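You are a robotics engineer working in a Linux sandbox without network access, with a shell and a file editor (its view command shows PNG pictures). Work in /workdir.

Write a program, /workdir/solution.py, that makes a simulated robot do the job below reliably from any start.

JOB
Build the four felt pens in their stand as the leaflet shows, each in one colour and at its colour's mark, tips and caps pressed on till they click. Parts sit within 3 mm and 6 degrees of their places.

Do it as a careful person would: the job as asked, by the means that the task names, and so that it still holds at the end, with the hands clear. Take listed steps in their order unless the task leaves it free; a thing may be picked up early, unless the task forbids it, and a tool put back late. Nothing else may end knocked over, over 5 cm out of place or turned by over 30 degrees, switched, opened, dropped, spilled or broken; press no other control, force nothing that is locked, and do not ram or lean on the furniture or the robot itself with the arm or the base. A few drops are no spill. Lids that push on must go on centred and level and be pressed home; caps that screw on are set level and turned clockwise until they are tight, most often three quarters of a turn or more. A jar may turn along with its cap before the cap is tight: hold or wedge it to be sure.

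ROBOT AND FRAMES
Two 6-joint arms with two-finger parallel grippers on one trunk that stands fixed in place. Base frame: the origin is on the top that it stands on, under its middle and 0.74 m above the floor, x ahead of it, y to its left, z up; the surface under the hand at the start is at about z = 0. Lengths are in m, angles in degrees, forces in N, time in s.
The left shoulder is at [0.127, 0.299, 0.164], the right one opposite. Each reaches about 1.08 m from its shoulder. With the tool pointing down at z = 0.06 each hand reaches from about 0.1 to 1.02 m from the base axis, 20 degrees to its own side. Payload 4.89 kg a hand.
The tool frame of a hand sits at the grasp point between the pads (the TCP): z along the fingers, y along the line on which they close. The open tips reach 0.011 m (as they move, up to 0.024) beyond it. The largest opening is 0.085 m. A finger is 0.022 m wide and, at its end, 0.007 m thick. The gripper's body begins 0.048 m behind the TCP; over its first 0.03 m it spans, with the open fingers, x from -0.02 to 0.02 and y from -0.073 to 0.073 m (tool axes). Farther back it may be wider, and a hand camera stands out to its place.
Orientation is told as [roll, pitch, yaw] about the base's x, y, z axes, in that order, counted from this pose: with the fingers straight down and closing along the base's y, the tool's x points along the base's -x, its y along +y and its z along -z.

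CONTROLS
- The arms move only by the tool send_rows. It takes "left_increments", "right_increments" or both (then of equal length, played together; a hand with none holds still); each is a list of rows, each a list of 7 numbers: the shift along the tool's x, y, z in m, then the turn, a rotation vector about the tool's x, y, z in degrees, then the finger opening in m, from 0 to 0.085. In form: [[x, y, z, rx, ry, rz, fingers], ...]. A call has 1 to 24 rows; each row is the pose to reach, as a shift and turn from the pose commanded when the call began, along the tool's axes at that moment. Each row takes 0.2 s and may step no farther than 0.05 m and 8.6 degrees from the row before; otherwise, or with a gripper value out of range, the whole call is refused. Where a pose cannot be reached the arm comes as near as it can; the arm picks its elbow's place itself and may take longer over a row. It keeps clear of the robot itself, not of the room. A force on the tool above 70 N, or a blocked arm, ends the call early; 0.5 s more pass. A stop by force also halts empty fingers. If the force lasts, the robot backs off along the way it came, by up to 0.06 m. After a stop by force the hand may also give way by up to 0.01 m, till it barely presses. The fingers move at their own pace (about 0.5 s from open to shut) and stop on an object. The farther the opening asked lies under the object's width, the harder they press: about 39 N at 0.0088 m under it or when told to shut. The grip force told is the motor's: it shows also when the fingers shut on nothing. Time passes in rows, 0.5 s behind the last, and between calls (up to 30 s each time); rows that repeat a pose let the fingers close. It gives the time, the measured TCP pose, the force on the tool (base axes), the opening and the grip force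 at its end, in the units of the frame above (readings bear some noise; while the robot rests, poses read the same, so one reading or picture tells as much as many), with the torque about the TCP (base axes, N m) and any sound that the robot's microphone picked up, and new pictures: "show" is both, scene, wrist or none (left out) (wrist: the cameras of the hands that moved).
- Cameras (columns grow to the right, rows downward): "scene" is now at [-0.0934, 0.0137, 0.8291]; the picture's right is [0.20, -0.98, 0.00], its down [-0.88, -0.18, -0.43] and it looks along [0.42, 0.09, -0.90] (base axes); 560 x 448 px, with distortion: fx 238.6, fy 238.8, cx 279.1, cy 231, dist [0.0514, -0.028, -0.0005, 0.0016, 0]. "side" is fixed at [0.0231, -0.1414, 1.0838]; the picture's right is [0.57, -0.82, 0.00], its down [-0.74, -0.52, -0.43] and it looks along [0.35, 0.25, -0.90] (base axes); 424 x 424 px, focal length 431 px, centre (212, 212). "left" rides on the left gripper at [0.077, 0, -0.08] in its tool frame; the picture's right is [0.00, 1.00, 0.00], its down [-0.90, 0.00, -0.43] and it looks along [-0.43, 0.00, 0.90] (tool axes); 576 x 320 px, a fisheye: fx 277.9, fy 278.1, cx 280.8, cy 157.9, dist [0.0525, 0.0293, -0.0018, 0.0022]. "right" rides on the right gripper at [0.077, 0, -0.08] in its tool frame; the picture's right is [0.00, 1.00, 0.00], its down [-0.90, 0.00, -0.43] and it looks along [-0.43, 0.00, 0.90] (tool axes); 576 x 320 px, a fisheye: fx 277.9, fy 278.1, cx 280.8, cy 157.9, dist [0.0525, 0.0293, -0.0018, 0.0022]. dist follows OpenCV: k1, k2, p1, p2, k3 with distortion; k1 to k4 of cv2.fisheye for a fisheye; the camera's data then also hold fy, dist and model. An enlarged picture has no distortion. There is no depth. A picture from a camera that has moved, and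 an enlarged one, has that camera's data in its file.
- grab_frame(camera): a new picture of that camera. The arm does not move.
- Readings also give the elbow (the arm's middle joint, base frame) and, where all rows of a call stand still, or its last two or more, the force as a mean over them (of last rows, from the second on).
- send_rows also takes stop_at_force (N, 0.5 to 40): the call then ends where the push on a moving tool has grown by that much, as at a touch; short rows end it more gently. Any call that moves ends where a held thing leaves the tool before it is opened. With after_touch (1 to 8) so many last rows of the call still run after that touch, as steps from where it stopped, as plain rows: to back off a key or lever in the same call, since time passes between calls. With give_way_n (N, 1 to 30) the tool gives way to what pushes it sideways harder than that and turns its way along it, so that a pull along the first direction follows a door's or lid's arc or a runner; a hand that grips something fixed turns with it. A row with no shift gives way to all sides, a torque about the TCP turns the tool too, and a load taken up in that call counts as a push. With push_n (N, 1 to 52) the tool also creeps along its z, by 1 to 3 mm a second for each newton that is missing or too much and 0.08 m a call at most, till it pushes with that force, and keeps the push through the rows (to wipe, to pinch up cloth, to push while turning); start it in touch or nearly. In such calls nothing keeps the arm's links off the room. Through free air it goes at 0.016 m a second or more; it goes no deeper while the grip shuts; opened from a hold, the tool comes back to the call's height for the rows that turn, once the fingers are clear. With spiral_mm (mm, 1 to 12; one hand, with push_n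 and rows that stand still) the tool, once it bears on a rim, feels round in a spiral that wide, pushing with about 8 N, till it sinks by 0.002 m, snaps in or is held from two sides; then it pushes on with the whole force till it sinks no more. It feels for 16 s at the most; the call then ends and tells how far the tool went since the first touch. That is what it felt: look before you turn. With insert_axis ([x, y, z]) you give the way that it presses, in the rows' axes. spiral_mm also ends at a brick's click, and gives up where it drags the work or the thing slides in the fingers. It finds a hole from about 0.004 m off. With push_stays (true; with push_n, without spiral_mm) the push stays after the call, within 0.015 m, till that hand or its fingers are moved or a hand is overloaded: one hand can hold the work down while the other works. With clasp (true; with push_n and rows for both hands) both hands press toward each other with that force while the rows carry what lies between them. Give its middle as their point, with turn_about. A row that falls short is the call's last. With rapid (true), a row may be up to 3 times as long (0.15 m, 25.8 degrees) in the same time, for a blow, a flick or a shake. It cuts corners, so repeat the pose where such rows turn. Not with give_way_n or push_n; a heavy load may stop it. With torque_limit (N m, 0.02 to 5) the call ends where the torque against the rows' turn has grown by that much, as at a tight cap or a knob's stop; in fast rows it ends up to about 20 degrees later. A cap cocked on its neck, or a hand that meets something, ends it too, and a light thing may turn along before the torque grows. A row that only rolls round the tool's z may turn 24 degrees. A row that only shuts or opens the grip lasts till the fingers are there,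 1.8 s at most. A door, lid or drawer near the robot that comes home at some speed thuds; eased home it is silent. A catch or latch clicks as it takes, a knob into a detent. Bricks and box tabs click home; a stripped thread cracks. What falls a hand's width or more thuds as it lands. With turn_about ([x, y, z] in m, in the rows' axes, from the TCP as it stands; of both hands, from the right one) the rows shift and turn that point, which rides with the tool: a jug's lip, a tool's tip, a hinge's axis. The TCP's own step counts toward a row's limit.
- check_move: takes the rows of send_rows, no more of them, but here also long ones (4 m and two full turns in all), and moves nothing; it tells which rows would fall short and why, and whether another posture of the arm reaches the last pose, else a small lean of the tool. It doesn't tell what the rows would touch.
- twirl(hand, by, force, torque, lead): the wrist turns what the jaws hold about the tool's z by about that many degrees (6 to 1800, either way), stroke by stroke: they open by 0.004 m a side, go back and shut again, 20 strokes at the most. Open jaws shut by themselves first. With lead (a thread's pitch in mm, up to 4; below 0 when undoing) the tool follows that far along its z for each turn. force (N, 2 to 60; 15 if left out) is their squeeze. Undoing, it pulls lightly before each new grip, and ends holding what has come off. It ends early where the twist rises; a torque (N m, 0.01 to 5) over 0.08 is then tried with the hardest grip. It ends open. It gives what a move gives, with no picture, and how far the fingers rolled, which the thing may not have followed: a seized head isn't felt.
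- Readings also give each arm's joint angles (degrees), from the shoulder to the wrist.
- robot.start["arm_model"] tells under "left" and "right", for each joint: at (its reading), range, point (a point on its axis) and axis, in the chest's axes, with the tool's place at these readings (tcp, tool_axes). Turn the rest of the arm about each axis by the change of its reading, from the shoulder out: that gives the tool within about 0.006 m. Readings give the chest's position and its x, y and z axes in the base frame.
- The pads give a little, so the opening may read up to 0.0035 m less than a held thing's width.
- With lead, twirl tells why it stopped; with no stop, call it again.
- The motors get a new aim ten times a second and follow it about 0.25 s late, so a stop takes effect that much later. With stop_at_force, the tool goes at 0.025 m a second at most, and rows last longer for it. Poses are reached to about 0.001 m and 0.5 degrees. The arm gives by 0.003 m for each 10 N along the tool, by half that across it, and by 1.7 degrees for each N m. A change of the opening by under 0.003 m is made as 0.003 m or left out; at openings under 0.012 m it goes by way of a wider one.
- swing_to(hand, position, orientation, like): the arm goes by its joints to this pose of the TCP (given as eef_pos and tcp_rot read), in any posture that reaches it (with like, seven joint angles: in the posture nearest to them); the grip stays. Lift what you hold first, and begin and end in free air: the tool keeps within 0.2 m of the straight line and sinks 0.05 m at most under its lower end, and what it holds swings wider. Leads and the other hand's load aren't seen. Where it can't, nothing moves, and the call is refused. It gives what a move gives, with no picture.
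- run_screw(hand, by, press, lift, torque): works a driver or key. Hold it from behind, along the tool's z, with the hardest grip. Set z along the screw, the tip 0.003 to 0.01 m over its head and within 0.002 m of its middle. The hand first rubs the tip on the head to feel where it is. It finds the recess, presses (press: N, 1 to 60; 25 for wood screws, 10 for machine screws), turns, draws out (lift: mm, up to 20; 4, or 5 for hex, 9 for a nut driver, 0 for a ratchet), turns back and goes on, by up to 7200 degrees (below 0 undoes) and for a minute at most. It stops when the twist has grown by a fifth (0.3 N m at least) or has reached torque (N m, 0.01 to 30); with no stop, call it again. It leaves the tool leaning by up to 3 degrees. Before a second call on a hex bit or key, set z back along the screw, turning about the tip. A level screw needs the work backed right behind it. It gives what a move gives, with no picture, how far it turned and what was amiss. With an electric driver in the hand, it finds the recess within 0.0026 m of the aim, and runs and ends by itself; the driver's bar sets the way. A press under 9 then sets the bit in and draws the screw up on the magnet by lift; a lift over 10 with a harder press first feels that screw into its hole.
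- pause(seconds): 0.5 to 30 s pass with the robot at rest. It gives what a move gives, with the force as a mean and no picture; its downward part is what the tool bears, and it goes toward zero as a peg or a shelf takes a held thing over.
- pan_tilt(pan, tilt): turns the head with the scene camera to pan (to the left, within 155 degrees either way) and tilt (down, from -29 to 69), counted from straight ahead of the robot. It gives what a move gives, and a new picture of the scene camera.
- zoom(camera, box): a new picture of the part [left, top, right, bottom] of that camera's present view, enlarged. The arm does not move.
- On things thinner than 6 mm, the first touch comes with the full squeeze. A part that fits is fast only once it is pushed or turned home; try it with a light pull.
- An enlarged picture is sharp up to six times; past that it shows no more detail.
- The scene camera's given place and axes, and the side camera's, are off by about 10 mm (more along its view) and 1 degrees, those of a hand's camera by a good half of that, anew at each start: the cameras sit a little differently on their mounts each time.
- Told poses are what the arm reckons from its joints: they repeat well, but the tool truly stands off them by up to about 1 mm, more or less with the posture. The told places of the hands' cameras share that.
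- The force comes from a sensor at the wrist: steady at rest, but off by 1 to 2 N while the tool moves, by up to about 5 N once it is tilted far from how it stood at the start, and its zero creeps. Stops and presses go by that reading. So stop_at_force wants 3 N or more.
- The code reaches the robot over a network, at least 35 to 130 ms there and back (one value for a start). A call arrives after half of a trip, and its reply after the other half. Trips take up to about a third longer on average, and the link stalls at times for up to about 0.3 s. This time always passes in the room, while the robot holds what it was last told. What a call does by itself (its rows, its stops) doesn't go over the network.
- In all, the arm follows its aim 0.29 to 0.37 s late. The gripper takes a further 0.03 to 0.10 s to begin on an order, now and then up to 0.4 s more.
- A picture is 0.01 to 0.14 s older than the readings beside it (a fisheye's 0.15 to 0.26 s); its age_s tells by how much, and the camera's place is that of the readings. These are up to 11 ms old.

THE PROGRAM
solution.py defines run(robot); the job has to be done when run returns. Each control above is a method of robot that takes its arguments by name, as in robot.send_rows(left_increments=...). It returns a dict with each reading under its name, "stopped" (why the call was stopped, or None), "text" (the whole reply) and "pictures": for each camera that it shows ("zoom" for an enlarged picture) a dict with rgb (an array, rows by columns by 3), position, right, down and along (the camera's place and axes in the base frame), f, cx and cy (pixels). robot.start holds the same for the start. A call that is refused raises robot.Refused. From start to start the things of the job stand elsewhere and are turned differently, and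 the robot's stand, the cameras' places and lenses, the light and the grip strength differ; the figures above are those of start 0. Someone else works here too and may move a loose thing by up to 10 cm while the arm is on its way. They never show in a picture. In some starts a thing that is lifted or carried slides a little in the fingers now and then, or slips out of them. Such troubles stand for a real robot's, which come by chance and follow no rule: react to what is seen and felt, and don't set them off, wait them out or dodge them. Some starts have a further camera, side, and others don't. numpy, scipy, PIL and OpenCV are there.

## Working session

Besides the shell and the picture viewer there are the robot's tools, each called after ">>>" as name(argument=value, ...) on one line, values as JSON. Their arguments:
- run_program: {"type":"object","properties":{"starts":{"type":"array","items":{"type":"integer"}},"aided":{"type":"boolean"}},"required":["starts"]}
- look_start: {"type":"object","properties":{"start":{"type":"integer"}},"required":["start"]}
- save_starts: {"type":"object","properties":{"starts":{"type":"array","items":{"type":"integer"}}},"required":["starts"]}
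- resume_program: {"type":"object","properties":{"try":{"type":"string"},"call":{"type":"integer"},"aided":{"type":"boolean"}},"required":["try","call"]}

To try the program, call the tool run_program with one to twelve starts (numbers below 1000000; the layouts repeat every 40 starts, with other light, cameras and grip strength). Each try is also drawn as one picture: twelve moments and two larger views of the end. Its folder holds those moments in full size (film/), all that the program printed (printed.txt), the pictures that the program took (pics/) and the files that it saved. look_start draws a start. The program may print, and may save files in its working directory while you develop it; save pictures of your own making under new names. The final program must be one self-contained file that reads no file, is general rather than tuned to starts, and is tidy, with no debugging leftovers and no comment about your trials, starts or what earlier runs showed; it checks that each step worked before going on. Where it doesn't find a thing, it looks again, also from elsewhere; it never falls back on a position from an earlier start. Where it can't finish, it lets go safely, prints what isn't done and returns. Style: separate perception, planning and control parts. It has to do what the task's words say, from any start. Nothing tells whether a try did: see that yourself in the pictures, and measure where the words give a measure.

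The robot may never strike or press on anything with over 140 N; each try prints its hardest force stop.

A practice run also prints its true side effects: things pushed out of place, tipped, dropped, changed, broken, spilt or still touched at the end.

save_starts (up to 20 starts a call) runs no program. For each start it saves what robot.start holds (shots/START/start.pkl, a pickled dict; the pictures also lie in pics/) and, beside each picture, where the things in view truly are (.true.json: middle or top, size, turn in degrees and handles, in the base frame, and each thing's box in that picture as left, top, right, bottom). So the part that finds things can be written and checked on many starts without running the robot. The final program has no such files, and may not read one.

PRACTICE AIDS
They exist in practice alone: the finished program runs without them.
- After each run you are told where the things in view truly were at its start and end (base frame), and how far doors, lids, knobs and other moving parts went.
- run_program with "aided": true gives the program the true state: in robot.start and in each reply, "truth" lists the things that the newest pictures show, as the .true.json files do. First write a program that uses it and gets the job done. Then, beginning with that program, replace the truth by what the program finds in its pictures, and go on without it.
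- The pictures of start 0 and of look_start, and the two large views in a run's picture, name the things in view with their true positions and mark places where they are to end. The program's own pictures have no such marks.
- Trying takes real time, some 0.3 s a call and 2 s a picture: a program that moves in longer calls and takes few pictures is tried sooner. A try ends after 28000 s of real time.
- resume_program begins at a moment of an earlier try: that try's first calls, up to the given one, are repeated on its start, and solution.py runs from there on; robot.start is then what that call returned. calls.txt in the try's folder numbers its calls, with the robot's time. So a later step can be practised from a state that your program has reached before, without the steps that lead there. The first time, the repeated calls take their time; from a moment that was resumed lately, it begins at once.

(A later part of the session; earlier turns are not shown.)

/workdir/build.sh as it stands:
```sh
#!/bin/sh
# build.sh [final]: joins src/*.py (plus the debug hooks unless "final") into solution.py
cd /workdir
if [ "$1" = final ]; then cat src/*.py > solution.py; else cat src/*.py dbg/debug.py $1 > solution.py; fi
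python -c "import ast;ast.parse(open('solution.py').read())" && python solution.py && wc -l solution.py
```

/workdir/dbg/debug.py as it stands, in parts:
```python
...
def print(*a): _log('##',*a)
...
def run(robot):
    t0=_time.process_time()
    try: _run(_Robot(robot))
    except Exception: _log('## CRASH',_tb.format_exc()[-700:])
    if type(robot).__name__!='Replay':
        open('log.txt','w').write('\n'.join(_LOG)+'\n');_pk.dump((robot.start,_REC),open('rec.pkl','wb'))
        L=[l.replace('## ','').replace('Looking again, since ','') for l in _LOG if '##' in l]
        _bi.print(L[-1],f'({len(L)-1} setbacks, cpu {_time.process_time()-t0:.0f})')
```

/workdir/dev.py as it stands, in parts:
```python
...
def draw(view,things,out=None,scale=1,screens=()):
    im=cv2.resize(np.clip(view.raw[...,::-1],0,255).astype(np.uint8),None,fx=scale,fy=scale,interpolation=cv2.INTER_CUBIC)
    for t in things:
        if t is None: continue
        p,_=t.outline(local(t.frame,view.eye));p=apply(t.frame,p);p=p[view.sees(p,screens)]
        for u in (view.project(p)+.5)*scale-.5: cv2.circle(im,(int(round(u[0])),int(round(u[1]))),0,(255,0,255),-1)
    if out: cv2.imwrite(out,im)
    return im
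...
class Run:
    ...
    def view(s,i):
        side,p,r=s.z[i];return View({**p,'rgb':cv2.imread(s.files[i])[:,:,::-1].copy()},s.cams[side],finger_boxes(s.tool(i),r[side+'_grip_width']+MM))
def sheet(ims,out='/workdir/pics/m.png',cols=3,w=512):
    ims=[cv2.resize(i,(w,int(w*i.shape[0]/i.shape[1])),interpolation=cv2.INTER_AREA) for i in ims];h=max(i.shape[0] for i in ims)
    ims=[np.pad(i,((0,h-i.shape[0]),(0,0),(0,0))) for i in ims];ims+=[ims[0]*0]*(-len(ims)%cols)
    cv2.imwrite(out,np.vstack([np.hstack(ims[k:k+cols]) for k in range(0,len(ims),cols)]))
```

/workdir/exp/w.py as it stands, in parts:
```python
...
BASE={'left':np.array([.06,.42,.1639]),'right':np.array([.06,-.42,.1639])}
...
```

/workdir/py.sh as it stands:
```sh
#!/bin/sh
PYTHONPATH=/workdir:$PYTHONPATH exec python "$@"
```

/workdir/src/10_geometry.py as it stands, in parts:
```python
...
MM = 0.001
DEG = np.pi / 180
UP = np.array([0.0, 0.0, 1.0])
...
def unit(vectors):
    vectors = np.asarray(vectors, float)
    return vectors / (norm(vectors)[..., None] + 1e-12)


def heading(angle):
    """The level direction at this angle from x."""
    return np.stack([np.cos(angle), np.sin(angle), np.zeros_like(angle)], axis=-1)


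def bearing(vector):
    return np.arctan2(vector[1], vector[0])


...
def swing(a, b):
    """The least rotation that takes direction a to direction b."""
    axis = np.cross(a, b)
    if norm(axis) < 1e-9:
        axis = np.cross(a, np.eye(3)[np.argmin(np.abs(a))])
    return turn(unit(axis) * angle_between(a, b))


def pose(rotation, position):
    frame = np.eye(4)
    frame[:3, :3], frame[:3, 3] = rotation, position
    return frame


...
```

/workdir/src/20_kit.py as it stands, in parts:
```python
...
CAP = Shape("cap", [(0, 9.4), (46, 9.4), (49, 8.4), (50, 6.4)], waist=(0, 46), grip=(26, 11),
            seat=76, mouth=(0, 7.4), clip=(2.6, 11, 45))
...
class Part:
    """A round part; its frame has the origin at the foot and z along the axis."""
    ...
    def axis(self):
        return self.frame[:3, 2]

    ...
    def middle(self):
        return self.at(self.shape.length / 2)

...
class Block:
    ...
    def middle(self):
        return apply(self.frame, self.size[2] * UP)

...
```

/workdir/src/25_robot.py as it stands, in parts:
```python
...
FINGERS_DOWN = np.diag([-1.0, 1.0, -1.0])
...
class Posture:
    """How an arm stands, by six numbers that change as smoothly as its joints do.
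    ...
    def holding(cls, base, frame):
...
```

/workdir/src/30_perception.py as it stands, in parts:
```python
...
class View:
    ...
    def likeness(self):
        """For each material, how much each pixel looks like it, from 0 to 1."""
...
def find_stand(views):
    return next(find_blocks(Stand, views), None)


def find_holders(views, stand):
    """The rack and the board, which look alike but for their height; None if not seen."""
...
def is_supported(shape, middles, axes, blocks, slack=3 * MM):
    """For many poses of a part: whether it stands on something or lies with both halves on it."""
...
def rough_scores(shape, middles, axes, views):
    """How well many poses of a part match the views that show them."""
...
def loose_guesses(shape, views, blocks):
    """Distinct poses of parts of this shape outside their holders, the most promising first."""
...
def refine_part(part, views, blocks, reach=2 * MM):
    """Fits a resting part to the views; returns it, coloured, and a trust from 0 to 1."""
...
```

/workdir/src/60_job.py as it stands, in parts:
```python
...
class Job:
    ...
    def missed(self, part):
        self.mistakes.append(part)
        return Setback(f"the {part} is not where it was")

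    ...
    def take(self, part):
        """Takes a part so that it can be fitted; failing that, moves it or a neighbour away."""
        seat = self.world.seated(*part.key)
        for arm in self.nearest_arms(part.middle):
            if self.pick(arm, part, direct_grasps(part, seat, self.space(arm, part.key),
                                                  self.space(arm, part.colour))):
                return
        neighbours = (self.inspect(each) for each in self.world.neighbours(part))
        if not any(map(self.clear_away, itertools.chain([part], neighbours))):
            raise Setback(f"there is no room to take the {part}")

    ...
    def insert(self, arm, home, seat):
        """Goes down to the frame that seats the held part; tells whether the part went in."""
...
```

>>> run_program(starts=[44,41,46,49,51,55,56,58])

```text
start 44: the program ran to its end; ended at 2601 s after 1505 calls; force stops 0; side effects: none; picture: runs/026_start44/film.png
truly, at the start (base frame, m): pen stand middle [0.213, 0.003, 0.015], turned 18.0 degrees; felt pen barrel middle [0.28, 0.301, 0.048], turned -100.0 degrees; ink core middle [0.227, 0.367, 0.039], turned -100.0 degrees; felt pen barrel middle [0.3, 0.411, 0.048], turned -100.0 degrees; ink core middle [0.207, 0.257, 0.039], turned -100.0 degrees; felt pen barrel middle [0.27, 0.246, 0.048], turned -100.0 degrees; ink core middle [0.237, 0.422, 0.039], turned -100.0 degrees; felt pen barrel middle [0.29, 0.356, 0.048], turned -100.0 degrees; ink core middle [0.217, 0.312, 0.039], turned -100.0 degrees; felt pen tip middle [0.233, -0.289, 0.027], turned -90.0 degrees; felt pen cap middle [0.319, -0.178, 0.025], turned 134.0 degrees; felt pen tip middle [0.233, -0.233, 0.027], turned -90.0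 degrees; felt pen cap middle [0.36, -0.087, 0.008], turned 94.0 degrees; felt pen tip middle [0.233, -0.177, 0.027], turned -90.0 degrees; felt pen cap middle [0.377, -0.262, 0.008], turned -10.0 degrees; felt pen tip middle [0.186, -0.149, 0.007], turned -105.0 degrees
truly, at the end (base frame, m): pen stand middle [0.213, 0.003, 0.015], turned 18.0 degrees; felt pen barrel middle [0.137, -0.014, 0.048], turned -40.0 degrees; ink core middle [0.137, -0.014, 0.047], turned 41.0 degrees; felt pen barrel middle [0.186, 0.003, 0.048], turned -90.0 degrees; ink core middle [0.186, 0.002, 0.047], turned 131.0 degrees; felt pen barrel middle [0.235, 0.018, 0.048], turned 0.0 degrees; ink core middle [0.235, 0.018, 0.047], turned 79.0 degrees; felt pen barrel middle [0.285, 0.034, 0.048], turned -122.0 degrees; ink core middle [0.285, 0.035, 0.047], turned 150.0 degrees; felt pen tip middle [0.137, -0.014, 0.103], turned -75.0 degrees; felt pen cap middle [0.138, -0.013, 0.105], turned 18.0 degrees; felt pen tip middle [0.186, 0.003, 0.103], turned 14.0 degrees; felt pen cap middle [0.187, 0.003, 0.105], turned 17.0 degrees; felt pen tip middle [0.235, 0.018, 0.103], turned -120.0 degrees; felt pen cap middle [0.236, 0.019, 0.105], turned 17.0 degrees; felt pen tip middle [0.285, 0.034, 0.103], turned 121.0 degrees
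2601s c1505 z190 All four pens are built. (13 setbacks, cpu 205)

start 41: the program ran to its end; ended at 4558 s after 2857 calls; force stops 0; side effects: none; picture: runs/026_start41/film.png
truly, at the start (base frame, m): pen stand middle [0.296, -0.016, 0.015], turned 143.0 degrees; felt pen barrel middle [0.333, 0.233, 0.048], turned -102.0 degrees; ink core middle [0.282, 0.302, 0.039], turned -102.0 degrees; felt pen barrel middle [0.356, 0.343, 0.048], turned -102.0 degrees; ink core middle [0.258, 0.192, 0.039], turned -102.0 degrees; felt pen barrel middle [0.321, 0.179, 0.048], turned -102.0 degrees; ink core middle [0.294, 0.356, 0.039], turned -102.0 degrees; felt pen barrel middle [0.344, 0.288, 0.048], turned -102.0 degrees; ink core middle [0.27, 0.247, 0.039], turned -102.0 degrees; felt pen tip middle [0.208, -0.327, 0.007], turned 123.0 degrees; felt pen cap middle [0.345, -0.207, 0.025], turned 69.0 degrees; felt pen tip middle [0.283, -0.283, 0.027], turned -90.0 degrees; felt pen cap middle [0.335, -0.15, 0.025], turned -76.0 degrees; felt pen tip middle [0.187, -0.231, 0.007], turned 65.0 degrees; felt pen cap middle [0.368, -0.26, 0.025], turned 163.0 degrees; felt pen tip middle [0.283, -0.171, 0.027], turned -90.0 degrees
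truly, at the end (base frame, m): pen stand middle [0.296, -0.016, 0.015], turned 143.0 degrees; felt pen barrel middle [0.354, -0.069, 0.048], turned -56.0 degrees; ink core middle [0.299, 0.287, 0.057], turned -108.0 degrees; felt pen barrel middle [0.312, -0.038, 0.048], turned -52.0 degrees; ink core middle [0.312, -0.039, 0.047], turned -61.0 degrees; felt pen barrel middle [0.27, -0.007, 0.048], turned -44.0 degrees; ink core middle [0.269, -0.007, 0.047], turned -95.0 degrees; felt pen barrel middle [0.228, 0.024, 0.048], turned -48.0 degrees; ink core middle [0.228, 0.024, 0.047], turned -60.0 degrees; felt pen tip middle [0.208, -0.327, 0.007], turned 123.0 degrees; felt pen cap middle [0.46, -0.279, 0.008], turned 30.0 degrees; felt pen tip middle [0.343, -0.185, 0.023], turned -105.0 degrees; felt pen cap middle [0.441, -0.122, 0.008], turned -30.0 degrees; felt pen tip middle [0.27, -0.007, 0.103], turned -150.0 degrees; felt pen cap middle [0.269, -0.006, 0.105], turned 143.0 degrees; felt pen tip middle [0.228, 0.024, 0.103], turned -105.0 degrees
4558s c2857 z556 Not fitted: green ink core, red tip, green tip, red cap, green cap. (32 setbacks, cpu 1115)

start 46: the program ran to its end; ended at 2151 s after 1293 calls; force stops 0; side effects: none; picture: runs/026_start46/film.png
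truly, at the start (base frame, m): pen stand middle [0.315, 0.134, 0.015], turned -124.0 degrees; felt pen barrel middle [0.348, 0.358, 0.048], turned -85.0 degrees; ink core middle [0.279, 0.409, 0.039], turned -85.0 degrees; felt pen barrel middle [0.339, 0.47, 0.048], turned -85.0 degrees; ink core middle [0.288, 0.297, 0.039], turned -85.0 degrees; felt pen barrel middle [0.352, 0.302, 0.048], turned -85.0 degrees; ink core middle [0.275, 0.464, 0.039], turned -85.0 degrees; felt pen barrel middle [0.343, 0.414, 0.048], turned -85.0 degrees; ink core middle [0.284, 0.353, 0.039], turned -85.0 degrees; felt pen tip middle [0.236, -0.279, 0.007], turned -96.0 degrees; felt pen cap middle [0.313, -0.122, 0.025], turned -90.0 degrees; felt pen tip middle [0.189, -0.189, 0.007], turned 64.0 degrees; felt pen cap middle [0.367, -0.064, 0.025], turned -180.0 degrees; felt pen tip middle [0.228, -0.093, 0.007], turned 41.0 degrees; felt pen cap middle [0.348, -0.183, 0.041], turned 0.0 degrees; felt pen tip middle [0.283, -0.071, 0.027], turned -90.0 degrees
truly, at the end (base frame, m): pen stand middle [0.315, 0.134, 0.015], turned -124.0 degrees; felt pen barrel middle [0.366, 0.193, 0.048], turned 34.0 degrees; ink core middle [0.366, 0.194, 0.047], turned 144.0 degrees; felt pen barrel middle [0.336, 0.15, 0.048], turned -32.0 degrees; ink core middle [0.336, 0.15, 0.047], turned 129.0 degrees; felt pen barrel middle [0.307, 0.108, 0.048], turned 11.0 degrees; ink core middle [0.307, 0.108, 0.047], turned 110.0 degrees; felt pen barrel middle [0.278, 0.064, 0.048], turned -41.0 degrees; ink core middle [0.277, 0.064, 0.047], turned -91.0 degrees; felt pen tip middle [0.366, 0.193, 0.103], turned -75.0 degrees; felt pen cap middle [0.365, 0.192, 0.105], turned -124.0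 degrees; felt pen cap middle [0.336, 0.149, 0.105], turned -124.0 degrees; felt pen tip middle [0.307, 0.108, 0.103], turned -30.0 degrees; felt pen cap middle [0.307, 0.107, 0.105], turned -124.0 degrees; felt pen tip middle [0.278, 0.064, 0.103], turned -119.0 degrees; felt pen cap middle [0.277, 0.063, 0.105], turned -124.0 degrees
2151s c1293 z173 All four pens are built. (13 setbacks, cpu 240)

start 49: the program ran to its end; ended at 6371 s after 4074 calls; force stops 0; side effects: none; picture: runs/026_start49/film.png
truly, at the start (base frame, m): pen stand middle [0.272, 0.118, 0.015], turned -82.0 degrees; felt pen barrel middle [0.324, 0.339, 0.048], turned -89.0 degrees; ink core middle [0.259, 0.394, 0.039], turned -89.0 degrees; felt pen barrel middle [0.322, 0.451, 0.048], turned -89.0 degrees; ink core middle [0.262, 0.282, 0.039], turned -89.0 degrees; felt pen barrel middle [0.326, 0.283, 0.048], turned -89.0 degrees; ink core middle [0.258, 0.45, 0.039], turned -89.0 degrees; felt pen barrel middle [0.323, 0.395, 0.048], turned -89.0 degrees; ink core middle [0.26, 0.338, 0.039], turned -89.0 degrees; felt pen tip middle [0.213, -0.239, 0.007], turned 67.0 degrees; felt pen cap middle [0.348, -0.127, 0.041], turned 0.0 degrees; felt pen tip middle [0.208, -0.173, 0.007], turned -174.0 degrees; felt pen cap middle [0.404, -0.031, 0.008], turned 29.0 degrees; felt pen tip middle [0.228, -0.134, 0.007], turned -2.0 degrees; felt pen cap middle [0.334, -0.207, 0.025], turned -152.0 degrees; felt pen tip middle [0.23, -0.085, 0.007], turned -57.0 degrees
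truly, at the end (base frame, m): pen stand middle [0.272, 0.118, 0.015], turned -82.0 degrees; felt pen barrel middle [0.27, 0.197, 0.048], turned -14.0 degrees; ink core middle [0.271, 0.252, 0.031], turned -162.0 degrees; felt pen barrel middle [0.277, 0.145, 0.048], turned -37.0 degrees; ink core middle [0.277, 0.145, 0.047], turned -22.0 degrees; felt pen barrel middle [0.284, 0.094, 0.048], turned -59.0 degrees; ink core middle [0.285, 0.094, 0.047], turned 140.0 degrees; felt pen barrel middle [0.291, 0.042, 0.048], turned -43.0 degrees; ink core middle [0.291, 0.042, 0.047], turned 142.0 degrees; felt pen tip middle [0.213, -0.239, 0.007], turned 67.0 degrees; felt pen cap middle [0.348, -0.127, 0.041], turned 0.0 degrees; felt pen tip middle [0.277, 0.145, 0.103], turned 100.0 degrees; felt pen cap middle [0.277, 0.144, 0.105], turned -83.0 degrees; felt pen tip middle [0.284, 0.094, 0.103], turned -74.0 degrees; felt pen cap middle [0.284, 0.092, 0.105], turned -83.0 degrees; felt pen tip middle [0.291, 0.042, 0.103], turned 121.0 degrees
6371s c4074 z826 Not fitted: green ink core, green tip, green cap. (33 setbacks, cpu 1855)

start 51: the program ran to its end; ended at 3249 s after 1908 calls; force stops 0; side effects: none; picture: runs/026_start51/film.png
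truly, at the start (base frame, m): pen stand middle [0.276, -0.018, 0.015], turned -6.0 degrees; felt pen barrel middle [0.341, 0.238, 0.048], turned -98.0 degrees; ink core middle [0.285, 0.302, 0.039], turned -98.0 degrees; felt pen barrel middle [0.356, 0.349, 0.048], turned -98.0 degrees; ink core middle [0.27, 0.192, 0.039], turned -98.0 degrees; felt pen barrel middle [0.333, 0.183, 0.048], turned -98.0 degrees; ink core middle [0.293, 0.358, 0.039], turned -98.0 degrees; felt pen barrel middle [0.349, 0.294, 0.048], turned -98.0 degrees; ink core middle [0.278, 0.247, 0.039], turned -98.0 degrees; felt pen tip middle [0.237, -0.336, 0.007], turned 72.0 degrees; felt pen cap middle [0.328, -0.258, 0.025], turned -107.0 degrees; felt pen tip middle [0.283, -0.283, 0.027], turned -90.0 degrees; felt pen cap middle [0.373, -0.13, 0.02], turned -173.0 degrees; felt pen tip middle [0.219, -0.248, 0.007], turned -34.0 degrees; felt pen cap middle [0.368, -0.318, 0.025], turned -14.0 degrees; felt pen tip middle [0.214, -0.193, 0.007], turned -66.0 degrees
truly, at the end (base frame, m): pen stand middle [0.276, -0.018, 0.015], turned -6.0 degrees; felt pen barrel middle [0.199, -0.003, 0.048], turned 18.0 degrees; ink core middle [0.199, -0.003, 0.047], turned -100.0 degrees; felt pen barrel middle [0.251, -0.008, 0.048], turned -52.0 degrees; ink core middle [0.251, -0.008, 0.047], turned -42.0 degrees; felt pen barrel middle [0.303, -0.013, 0.048], turned -40.0 degrees; ink core middle [0.303, -0.013, 0.047], turned -70.0 degrees; felt pen barrel middle [0.355, -0.019, 0.048], turned -50.0 degrees; ink core middle [0.355, -0.018, 0.047], turned -55.0 degrees; felt pen tip middle [0.199, -0.003, 0.103], turned 75.0 degrees; felt pen cap middle [0.201, -0.003, 0.105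], turned -6.0 degrees; felt pen tip middle [0.251, -0.008, 0.103], turned 0.0 degrees; felt pen cap middle [0.253, -0.008, 0.105], turned -3.0 degrees; felt pen tip middle [0.303, -0.013, 0.103], turned 61.0 degrees; felt pen cap middle [0.304, -0.013, 0.105], turned -5.0 degrees; felt pen tip middle [0.355, -0.019, 0.103], turned 107.0 degrees
3249s c1908 z280 All four pens are built. (22 setbacks, cpu 340)

start 55: the program ran to its end; ended at 2452 s after 1394 calls; force stops 0; side effects: none; picture: runs/026_start55/film.png
truly, at the start (base frame, m): pen stand middle [0.264, 0.022, 0.015], turned 12.0 degrees; felt pen barrel middle [0.332, 0.213, 0.048], turned -90.0 degrees; ink core middle [0.268, 0.27, 0.039], turned -90.0 degrees; felt pen barrel middle [0.332, 0.325, 0.048], turned -90.0 degrees; ink core middle [0.267, 0.158, 0.039], turned -90.0 degrees; felt pen barrel middle [0.331, 0.157, 0.048], turned -90.0 degrees; ink core middle [0.268, 0.326, 0.039], turned -90.0 degrees; felt pen barrel middle [0.332, 0.269, 0.048], turned -90.0 degrees; ink core middle [0.268, 0.214, 0.039], turned -90.0 degrees; felt pen tip middle [0.282, -0.434, 0.007], turned 1.0 degrees; felt pen cap middle [0.348, -0.277, 0.041], turned 0.0 degrees; felt pen tip middle [0.242, -0.347, 0.007], turned 86.0 degrees; felt pen cap middle [0.336, -0.17, 0.008], turned 95.0 degrees; felt pen tip middle [0.233, -0.3, 0.007], turned 97.0 degrees; felt pen cap middle [0.426, -0.33, 0.008], turned -119.0 degrees; felt pen tip middle [0.283, -0.221, 0.027], turned -90.0 degrees
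truly, at the end (base frame, m): pen stand middle [0.264, 0.022, 0.015], turned 12.0 degrees; felt pen barrel middle [0.186, 0.014, 0.048], turned -52.0 degrees; ink core middle [0.186, 0.014, 0.047], turned -47.0 degrees; felt pen barrel middle [0.237, 0.025, 0.048], turned -45.0 degrees; ink core middle [0.238, 0.025, 0.047], turned -13.0 degrees; felt pen barrel middle [0.288, 0.035, 0.048], turned -17.0 degrees; ink core middle [0.288, 0.036, 0.047], turned 107.0 degrees; felt pen barrel middle [0.339, 0.046, 0.048], turned -37.0 degrees; ink core middle [0.339, 0.046, 0.047], turned -21.0 degrees; felt pen tip middle [0.186, 0.014, 0.103], turned 74.0 degrees; felt pen cap middle [0.187, 0.015, 0.105], turned 12.0 degrees; felt pen tip middle [0.237, 0.025, 0.103], turned 121.0 degrees; felt pen cap middle [0.238, 0.025, 0.105], turned 13.0 degrees; felt pen tip middle [0.288, 0.035, 0.103], turned 43.0 degrees; felt pen cap middle [0.29, 0.036, 0.105], turned 12.0 degrees; felt pen tip middle [0.339, 0.046, 0.103], turned 45.0 degrees
2452s c1394 z180 All four pens are built. (10 setbacks, cpu 215)

start 56: the program ran to its end; ended at 6120 s after 3938 calls; force stops 0; side effects: none; picture: runs/026_start56/film.png
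truly, at the start (base frame, m): pen stand middle [0.272, 0.049, 0.015], turned 40.0 degrees; felt pen barrel middle [0.328, 0.252, 0.048], turned -94.0 degrees; ink core middle [0.269, 0.313, 0.039], turned -94.0 degrees; felt pen barrel middle [0.337, 0.364, 0.048], turned -94.0 degrees; ink core middle [0.26, 0.201, 0.039], turned -94.0 degrees; felt pen barrel middle [0.324, 0.196, 0.048], turned -94.0 degrees; ink core middle [0.273, 0.369, 0.039], turned -94.0 degrees; felt pen barrel middle [0.333, 0.308, 0.048], turned -94.0 degrees; ink core middle [0.265, 0.257, 0.039], turned -94.0 degrees; felt pen tip middle [0.268, -0.379, 0.007], turned -69.0 degrees; felt pen cap middle [0.325, -0.238, 0.025], turned -25.0 degrees; felt pen tip middle [0.283, -0.283, 0.027], turned -90.0 degrees; felt pen cap middle [0.348, -0.171, 0.041], turned 0.0 degrees; felt pen tip middle [0.283, -0.227, 0.027], turned -90.0 degrees; felt pen cap middle [0.397, -0.267, 0.018], turned 98.0 degrees; felt pen tip middle [0.206, -0.173, 0.007], turned -123.0 degrees
truly, at the end (base frame, m): pen stand middle [0.272, 0.049, 0.015], turned 40.0 degrees; felt pen barrel middle [0.207, 0.004, 0.048], turned 94.0 degrees; ink core middle [0.208, 0.005, 0.047], turned -99.0 degrees; felt pen barrel middle [0.247, 0.039, 0.048], turned -46.0 degrees; ink core middle [0.248, 0.038, 0.047], turned 31.0 degrees; felt pen barrel middle [0.287, 0.071, 0.048], turned 14.0 degrees; ink core middle [0.288, 0.071, 0.047], turned 122.0 degrees; felt pen barrel middle [0.327, 0.105, 0.048], turned -30.0 degrees; ink core middle [0.308, 0.185, 0.057], turned -72.0 degrees; felt pen tip middle [0.207, 0.004, 0.103], turned 90.0 degrees; felt pen cap middle [0.208, 0.005, 0.105], turned 39.0 degrees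; felt pen tip middle [0.247, 0.038, 0.103], turned 61.0 degrees; felt pen cap middle [0.248, 0.039, 0.105], turned 39.0 degrees; felt pen tip middle [0.287, 0.071, 0.103], turned 45.0 degrees; felt pen cap middle [0.398, -0.267, 0.018], turned 98.0 degrees; felt pen tip middle [0.206, -0.173, 0.007], turned -123.0 degrees
6120s c3938 z778 Not fitted: blue ink core, blue tip, blue cap, black cap. (39 setbacks, cpu 1437)

start 58: the program ran to its end; ended at 2754 s after 1593 calls; force stops 0; side effects: none; picture: runs/026_start58/film.png
truly, at the start (base frame, m): pen stand middle [0.272, -0.037, 0.015], turned -3.0 degrees; felt pen barrel middle [0.339, 0.24, 0.048], turned -96.0 degrees; ink core middle [0.282, 0.303, 0.039], turned -96.0 degrees; felt pen barrel middle [0.351, 0.352, 0.048], turned -96.0 degrees; ink core middle [0.269, 0.192, 0.039], turned -96.0 degrees; felt pen barrel middle [0.333, 0.185, 0.048], turned -96.0 degrees; ink core middle [0.288, 0.359, 0.039], turned -96.0 degrees; felt pen barrel middle [0.345, 0.296, 0.048], turned -96.0 degrees; ink core middle [0.275, 0.247, 0.039], turned -96.0 degrees; felt pen tip middle [0.283, -0.339, 0.027], turned -90.0 degrees; felt pen cap middle [0.39, -0.228, 0.008], turned 180.0 degrees; felt pen tip middle [0.222, -0.274, 0.007], turned 56.0 degrees; felt pen cap middle [0.425, -0.161, 0.008], turned -62.0 degrees; felt pen tip middle [0.283, -0.227, 0.027], turned -90.0 degrees; felt pen cap middle [0.38, -0.301, 0.025], turned -121.0 degrees; felt pen tip middle [0.283, -0.171, 0.027], turned -90.0 degrees
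truly, at the end (base frame, m): pen stand middle [0.272, -0.037, 0.015], turned -3.0 degrees; felt pen barrel middle [0.195, -0.025, 0.048], turned -19.0 degrees; ink core middle [0.195, -0.025, 0.047], turned -68.0 degrees; felt pen barrel middle [0.247, -0.028, 0.048], turned -53.0 degrees; ink core middle [0.247, -0.028, 0.047], turned -61.0 degrees; felt pen barrel middle [0.299, -0.03, 0.048], turned -35.0 degrees; ink core middle [0.299, -0.03, 0.047], turned -98.0 degrees; felt pen barrel middle [0.351, -0.033, 0.048], turned -50.0 degrees; ink core middle [0.351, -0.033, 0.047], turned -58.0 degrees; felt pen tip middle [0.195, -0.025, 0.103], turned -75.0 degrees; felt pen cap middle [0.197, -0.025, 0.105], turned -3.0 degrees; felt pen tip middle [0.247, -0.028, 0.103], turned -156.0 degrees; felt pen cap middle [0.279, -0.047, 0.038], turned 45.0 degrees; felt pen tip middle [0.299, -0.03, 0.103], turned -135.0 degrees; felt pen cap middle [0.3, -0.03, 0.105], turned -3.0 degrees; felt pen tip middle [0.351, -0.033, 0.104], turned -136.0 degrees
2754s c1593 z243 Not fitted: red cap. (20 setbacks, cpu 341)
```

```bash
cd /workdir; ./build.sh; for s in 44 46 51 55 58 41 49 56; do echo "== $s"; grep "##" runs/026_start$s/log.txt | grep -v "since test\|slipped out" | sed 's/## //; s/Looking again, since //; s/ c[0-9]* / /; s/there is no room to take/NR/; s/is not where it was/NW/; s/the //; s/ink //' | cut -d' ' -f2- | uniq -f1 -c | sed 's/^ *1 //; s/^ *//' | tr '\n' '|' | cut -c1-900; echo; done
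```

```text
2450 solution.py
== 44
z23 red barrel NW.|z32 DROP red barrel [324 356 225]|z103 DROP blue core [286 96 222]|z130 DROP black tip [248 -112 179]|z166 DROP blue cap [360 -274 180]|z190 All four pens are built.|

== 46
z33 DROP black barrel [339 184 224]|z66 black barrel is missing.|z78 DROP red core [334 170 223]|z106 DROP red tip [310 75 170]|z150 DROP blue cap [338 -219 194]|z173 All four pens are built.|

== 51
z26 DROP green barrel [316 145 224]|z37 hand was stopped on its way up.|z53 green barrel NW.|z71 DROP red core [260 16 222]|z128 DROP blue tip [328 -76 168]|2 z179 fingers met something on their way to the blue cap.|z201 DROP black cap [374 -291 185]|5 z220 fingers met something on their way to the blue cap.|z280 All four pens are built.|

== 55
z26 DROP green barrel [223 44 223]|z49 DROP red core [265 118 223]|z85 black tip NW.|z126 DROP red tip [242 -14 168]|z180 All four pens are built.|

== 58
z44 DROP black core [346 68 222]|z62 DROP green tip [246 -166 177]|z103 DROP red cap [273 -66 184]|11 z113 NR red cap.|z243 Not fitted: red cap.|

== 41
z32 DROP black barrel [314 111 223]|z47 DROP green core [321 263 222]|11 z79 green core is missing.|z414 DROP red tip [326 -113 178]|9 z441 NR red tip.|z532 DROP blue cap [327 -316 168]|z556 Not fitted: green core, red tip, green tip, red cap, green cap.|

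== 49
z23 DROP red barrel [330 247 224]|9 z56 red barrel is missing.|z368 DROP green core [282 263 221]|11 z400 green core is missing.|z722 DROP red tip [196 -134 166]|z760 blue tip NW.|z791 DROP red cap [307 99 188]|z826 Not fitted: green core, green tip, green cap.|

== 56
z26 DROP green barrel [225 21 224]|z46 hand was stopped on its way up.|z65 DROP red core [259 80 222]|z80 hand was stopped on its way.|11 z112 blue core is missing.|z462 DROP green tip [204 -249 169]|z475 DROP green cap [334 -276 168]|z507 black cap NW.|z540 black cap is missing.|2 z551 black cap NW.|z616 black cap is missing.|z627 black cap NW.|z660 black cap is missing.|2 z670 black cap NW.|z735 black cap is missing.|2 z746 black cap NW.|z778 Not fitted: blue core, blue tip, blue cap, black cap.|
```

```bash
cd /workdir && awk '{z=substr($3,2)+0} z>=503 && z<=551' runs/026_start56/log.txt | grep -v stock | cut -d' ' -f3- | cut -c1-170 | head -24; echo; awk '{z=substr($3,2)+0} (z>=176 && z<=180)||(z>=270&&z<=277)' runs/026_start51/log.txt | grep -v stock | cut -d' ' -f3- | cut -c1-150; cat > exp/t49.py <<'EOF'
from dev import *
A=Run('026_start56');B=Run('026_start51')
sheet([draw(A.view(z),[]) for z in (505,506,507)]+[draw(B.view(z),[]) for z in (177,178,179)],w=430)
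EOF
OMP_NUM_THREADS=1 ./py.sh exp/t49.py
```

```text
z503   stop: stopped in row 6 (left hand): the force on the tool changed by as much as was asked; the commanded pose now li
z503   gap [0.6] F [-0.4 -2.8 1.4] stand 0.72 [0.0 0.0 0.1]
z503   heard: snap
z503   press 1 zero 0.5 4.5/3 4.2/8 3.9/10 3.8/16 3.7/18 3.4/20 3.3/24 2.6/25 2.8/16 2.8/8 3.0/3 3.1/1
z504   clip -1.1 green cap [206.9 4.8 102.8] yaw -156 pitch 89.9 0.79
z504 DONE green cap 1
z506   seen blu-cap:0.92 bla-cap:0.50
z506 inspect black cap [398.5 -269.7 10.6] yaw -139 pitch 3.5 moved [-2.9 4.2 1.9]
z506 pick False right black cap w [85.2] None
z506 pick False left black cap w [0.0] None
z507 ## Looking again, since the black cap is not where it was.
z507   last fits {'Stand': 0.91, 'Board': 0.88, 'Part': 0.74} black cap [395.7 -267.7 10.6] yaw -147 pitch 3.4 0.59
z515   seen blu-tip:0.96 blu-cap:0.90 bla-cap:0.60 bla-cap:0.57 red-tip:0.56 bla-tip:0.55
z515   seen blu-tip:0.91
z539   seen blu-tip:0.92
z539   seen blu-tip:0.95 blu-cap:0.91 bla-tip:0.46 bla-tip:0.45
z540   clip None black cap [287.7 73.3 104.5] yaw 65 pitch 89.9 0.12
z540 ## Looking again, since the black cap is missing.
z540   last fits {'Stand': 0.89, 'Board': 0.97, 'Part': 0.15} black cap [287.7 73.3 104.5] yaw 65 pitch 89.9 0.12
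z548   seen blu-tip:0.94 blu-cap:0.91 bla-cap:0.59 bla-tip:0.52 bla-tip:0.48 bla-cap:0.45
z548   seen blu-tip:0.88
z550   seen blu-cap:0.91 bla-cap:0.56
z550 inspect black cap [398.1 -268.5 12.9] yaw 40 pitch -6.0 moved [-5.4 3.9 4.9]
z550 pick False right black cap w [85.2] None

z176   clip -0.2 green cap [199.5 -2.4 102.9] yaw 110 pitch 89.9 0.79
z176 DONE green cap 1
z178   seen blu-cap:0.86
z178 inspect blue cap [323.9 -452.2 8.8] yaw 163 pitch 0.9 moved [-0.3 -0.7 0.0]
z178 pick False right blue cap w [85.3] None
z179   confirm left blue cap [-0.4 1.7 0.0] 0.99 tilt 24 open [36.0]
z179   OUT OF REACH
z179 ## Looking again, since the fingers met something on their way to the blue cap.
z179   last fits {'Stand': 0.85, 'Board': 0.87, 'Part': 0.99, 'Rack': 0.96} blue cap [323.5 -450.5 9.0] yaw 164 pitch 1.8 0.99
z272   seen 
z272   seen blu-cap:0.94
z274   seen blu-cap:0.80
z274 inspect blue cap [324.2 -451.6 9.0] yaw 162 pitch 3.6 moved [0.1 0.0 0.5]
z274 pick False right blue cap w [85.3] None
z275   confirm left blue cap [-0.8 1.0 -0.0] 0.99 tilt 21 open [36.0]
z275 pick True left blue cap w [18.8] [28.9 -0.4 35.3][-0.91 0.01 -0.42]
z276   held 0.87 foot [1.2 0.5 -2.7] tilt [-0.2 3.4 0.5]
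z276   seat [354.8 -18.4 79.6] stand 0.82 [-1.0 0.1 0.6] pen 0.88 [-0.1 0.4 -0.1]
z276 insert True blue cap off [0.1 -0.4 1.1] F [6.3 3.7 4.2]
z277   clip -79.3 blue cap [355.7 -17.8 104.8] yaw 5 pitch 90.0 0.79
z277   twist True left 79
```

View /workdir/pics/m.png

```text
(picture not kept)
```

```bash
cd /workdir
cat > exp/t50.py <<'EOF'
import sys;sys.path.insert(0,'/workdir/exp')
from w import *
B=Run('026_start51')
for i,(n,kw,r) in enumerate(B.rec):
    if not isinstance(r,str) and 'out of reach' in r['text'] and n=='send_rows':
        f=pose(Rotation.from_euler('xyz',r['left_tcp_rot'],degrees=True).as_matrix()@FINGERS_DOWN,r['left_eef_pos']);print(i,round(Posture.holding(BASE['left'],f).span,4),r['left_eef_pos'],r['left_joint angles'],[v for k,v in r.items() if 'reach' in k]);break
A=Run('026_start56');V=[A.view(z) for z in range(508,516)];stand=find_stand(V);Bl=[stand,*find_holders(V,stand)]
W=[A.view(505),A.view(506)]
best=max((refine_part(Part(CAP,'',pose(swing(UP,ax),np.array([.398,-.267,.018])-.025*ax)),W,Bl,3*MM) for y in range(20,70,10) for ax in [unit(heading(y*DEG)-.58*UP)]),key=lambda s:s[1])
p=best[0];print(p.middle*1e3,bearing(p.axis)/DEG,np.arcsin(p.axis[2])/DEG,best[1],is_supported(CAP,p.middle[None],p.axis[None],Bl))
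for U in (W,V[:4]):
    print('true score',rough_scores(CAP,p.middle[None],p.axis[None],U)*100,refine_part(p,U,Bl)[1])
    for g in itertools.islice(loose_guesses(CAP,U,Bl),5): print('  ',g.middle*1e3,round(bearing(g.axis)/DEG),round(np.arcsin(g.axis[2])/DEG),rough_scores(CAP,g.middle[None],g.axis[None],U)*100,round(refine_part(g,U,Bl)[1],2))
sheet([(np.dstack([v.likeness['plastic']]*3)*255).astype(np.uint8) for v in (*W,V[1])],w=330)
EOF
OMP_NUM_THREADS=1 ./py.sh exp/t50.py
```

```text
1288 0.7484 [0.3084, -0.4465, 0.0458] [70.6, 61.4, 0.0, 47.3, 123.7, 109.4, -128.4] ["row 6 (row 6: the arm would meet the robot's body; short by 0.006 m and 0.0 degrees)"]
[ 397.9 -267.3   17.4] 33.325890844881435 -22.624643278990778 0.8203240431406918 [ True]
true score [71.6] 0.819101370140618
   [ 407.8 -299.4    9.4] -120 0 [88.6] 0.92
   [ 407.8 -299.4    9.4] 60 0 [87.5] 0.55
   [ 397.8 -269.4    9.4] 40 0 [56.2] 0.41
   [ 397.8 -269.4    9.4] -140 0 [54.] 0.51
   [ 391.8 -293.4   25. ] 0 90 [46.9] 0.14
true score [69.9] 0.7747448172349594
   [ 408.  -297.9    9.4] 60 0 [90.8] 0.71
   [ 408.  -297.9    9.4] -120 0 [89.7] 0.9
   [326.  106.1  55. ] 0 90 [69.7] 0.54
   [288.   72.1  55. ] 0 90 [69.1] 0.54
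   [288.   70.1  55. ] 0 -90 [68.3] 0.48
```

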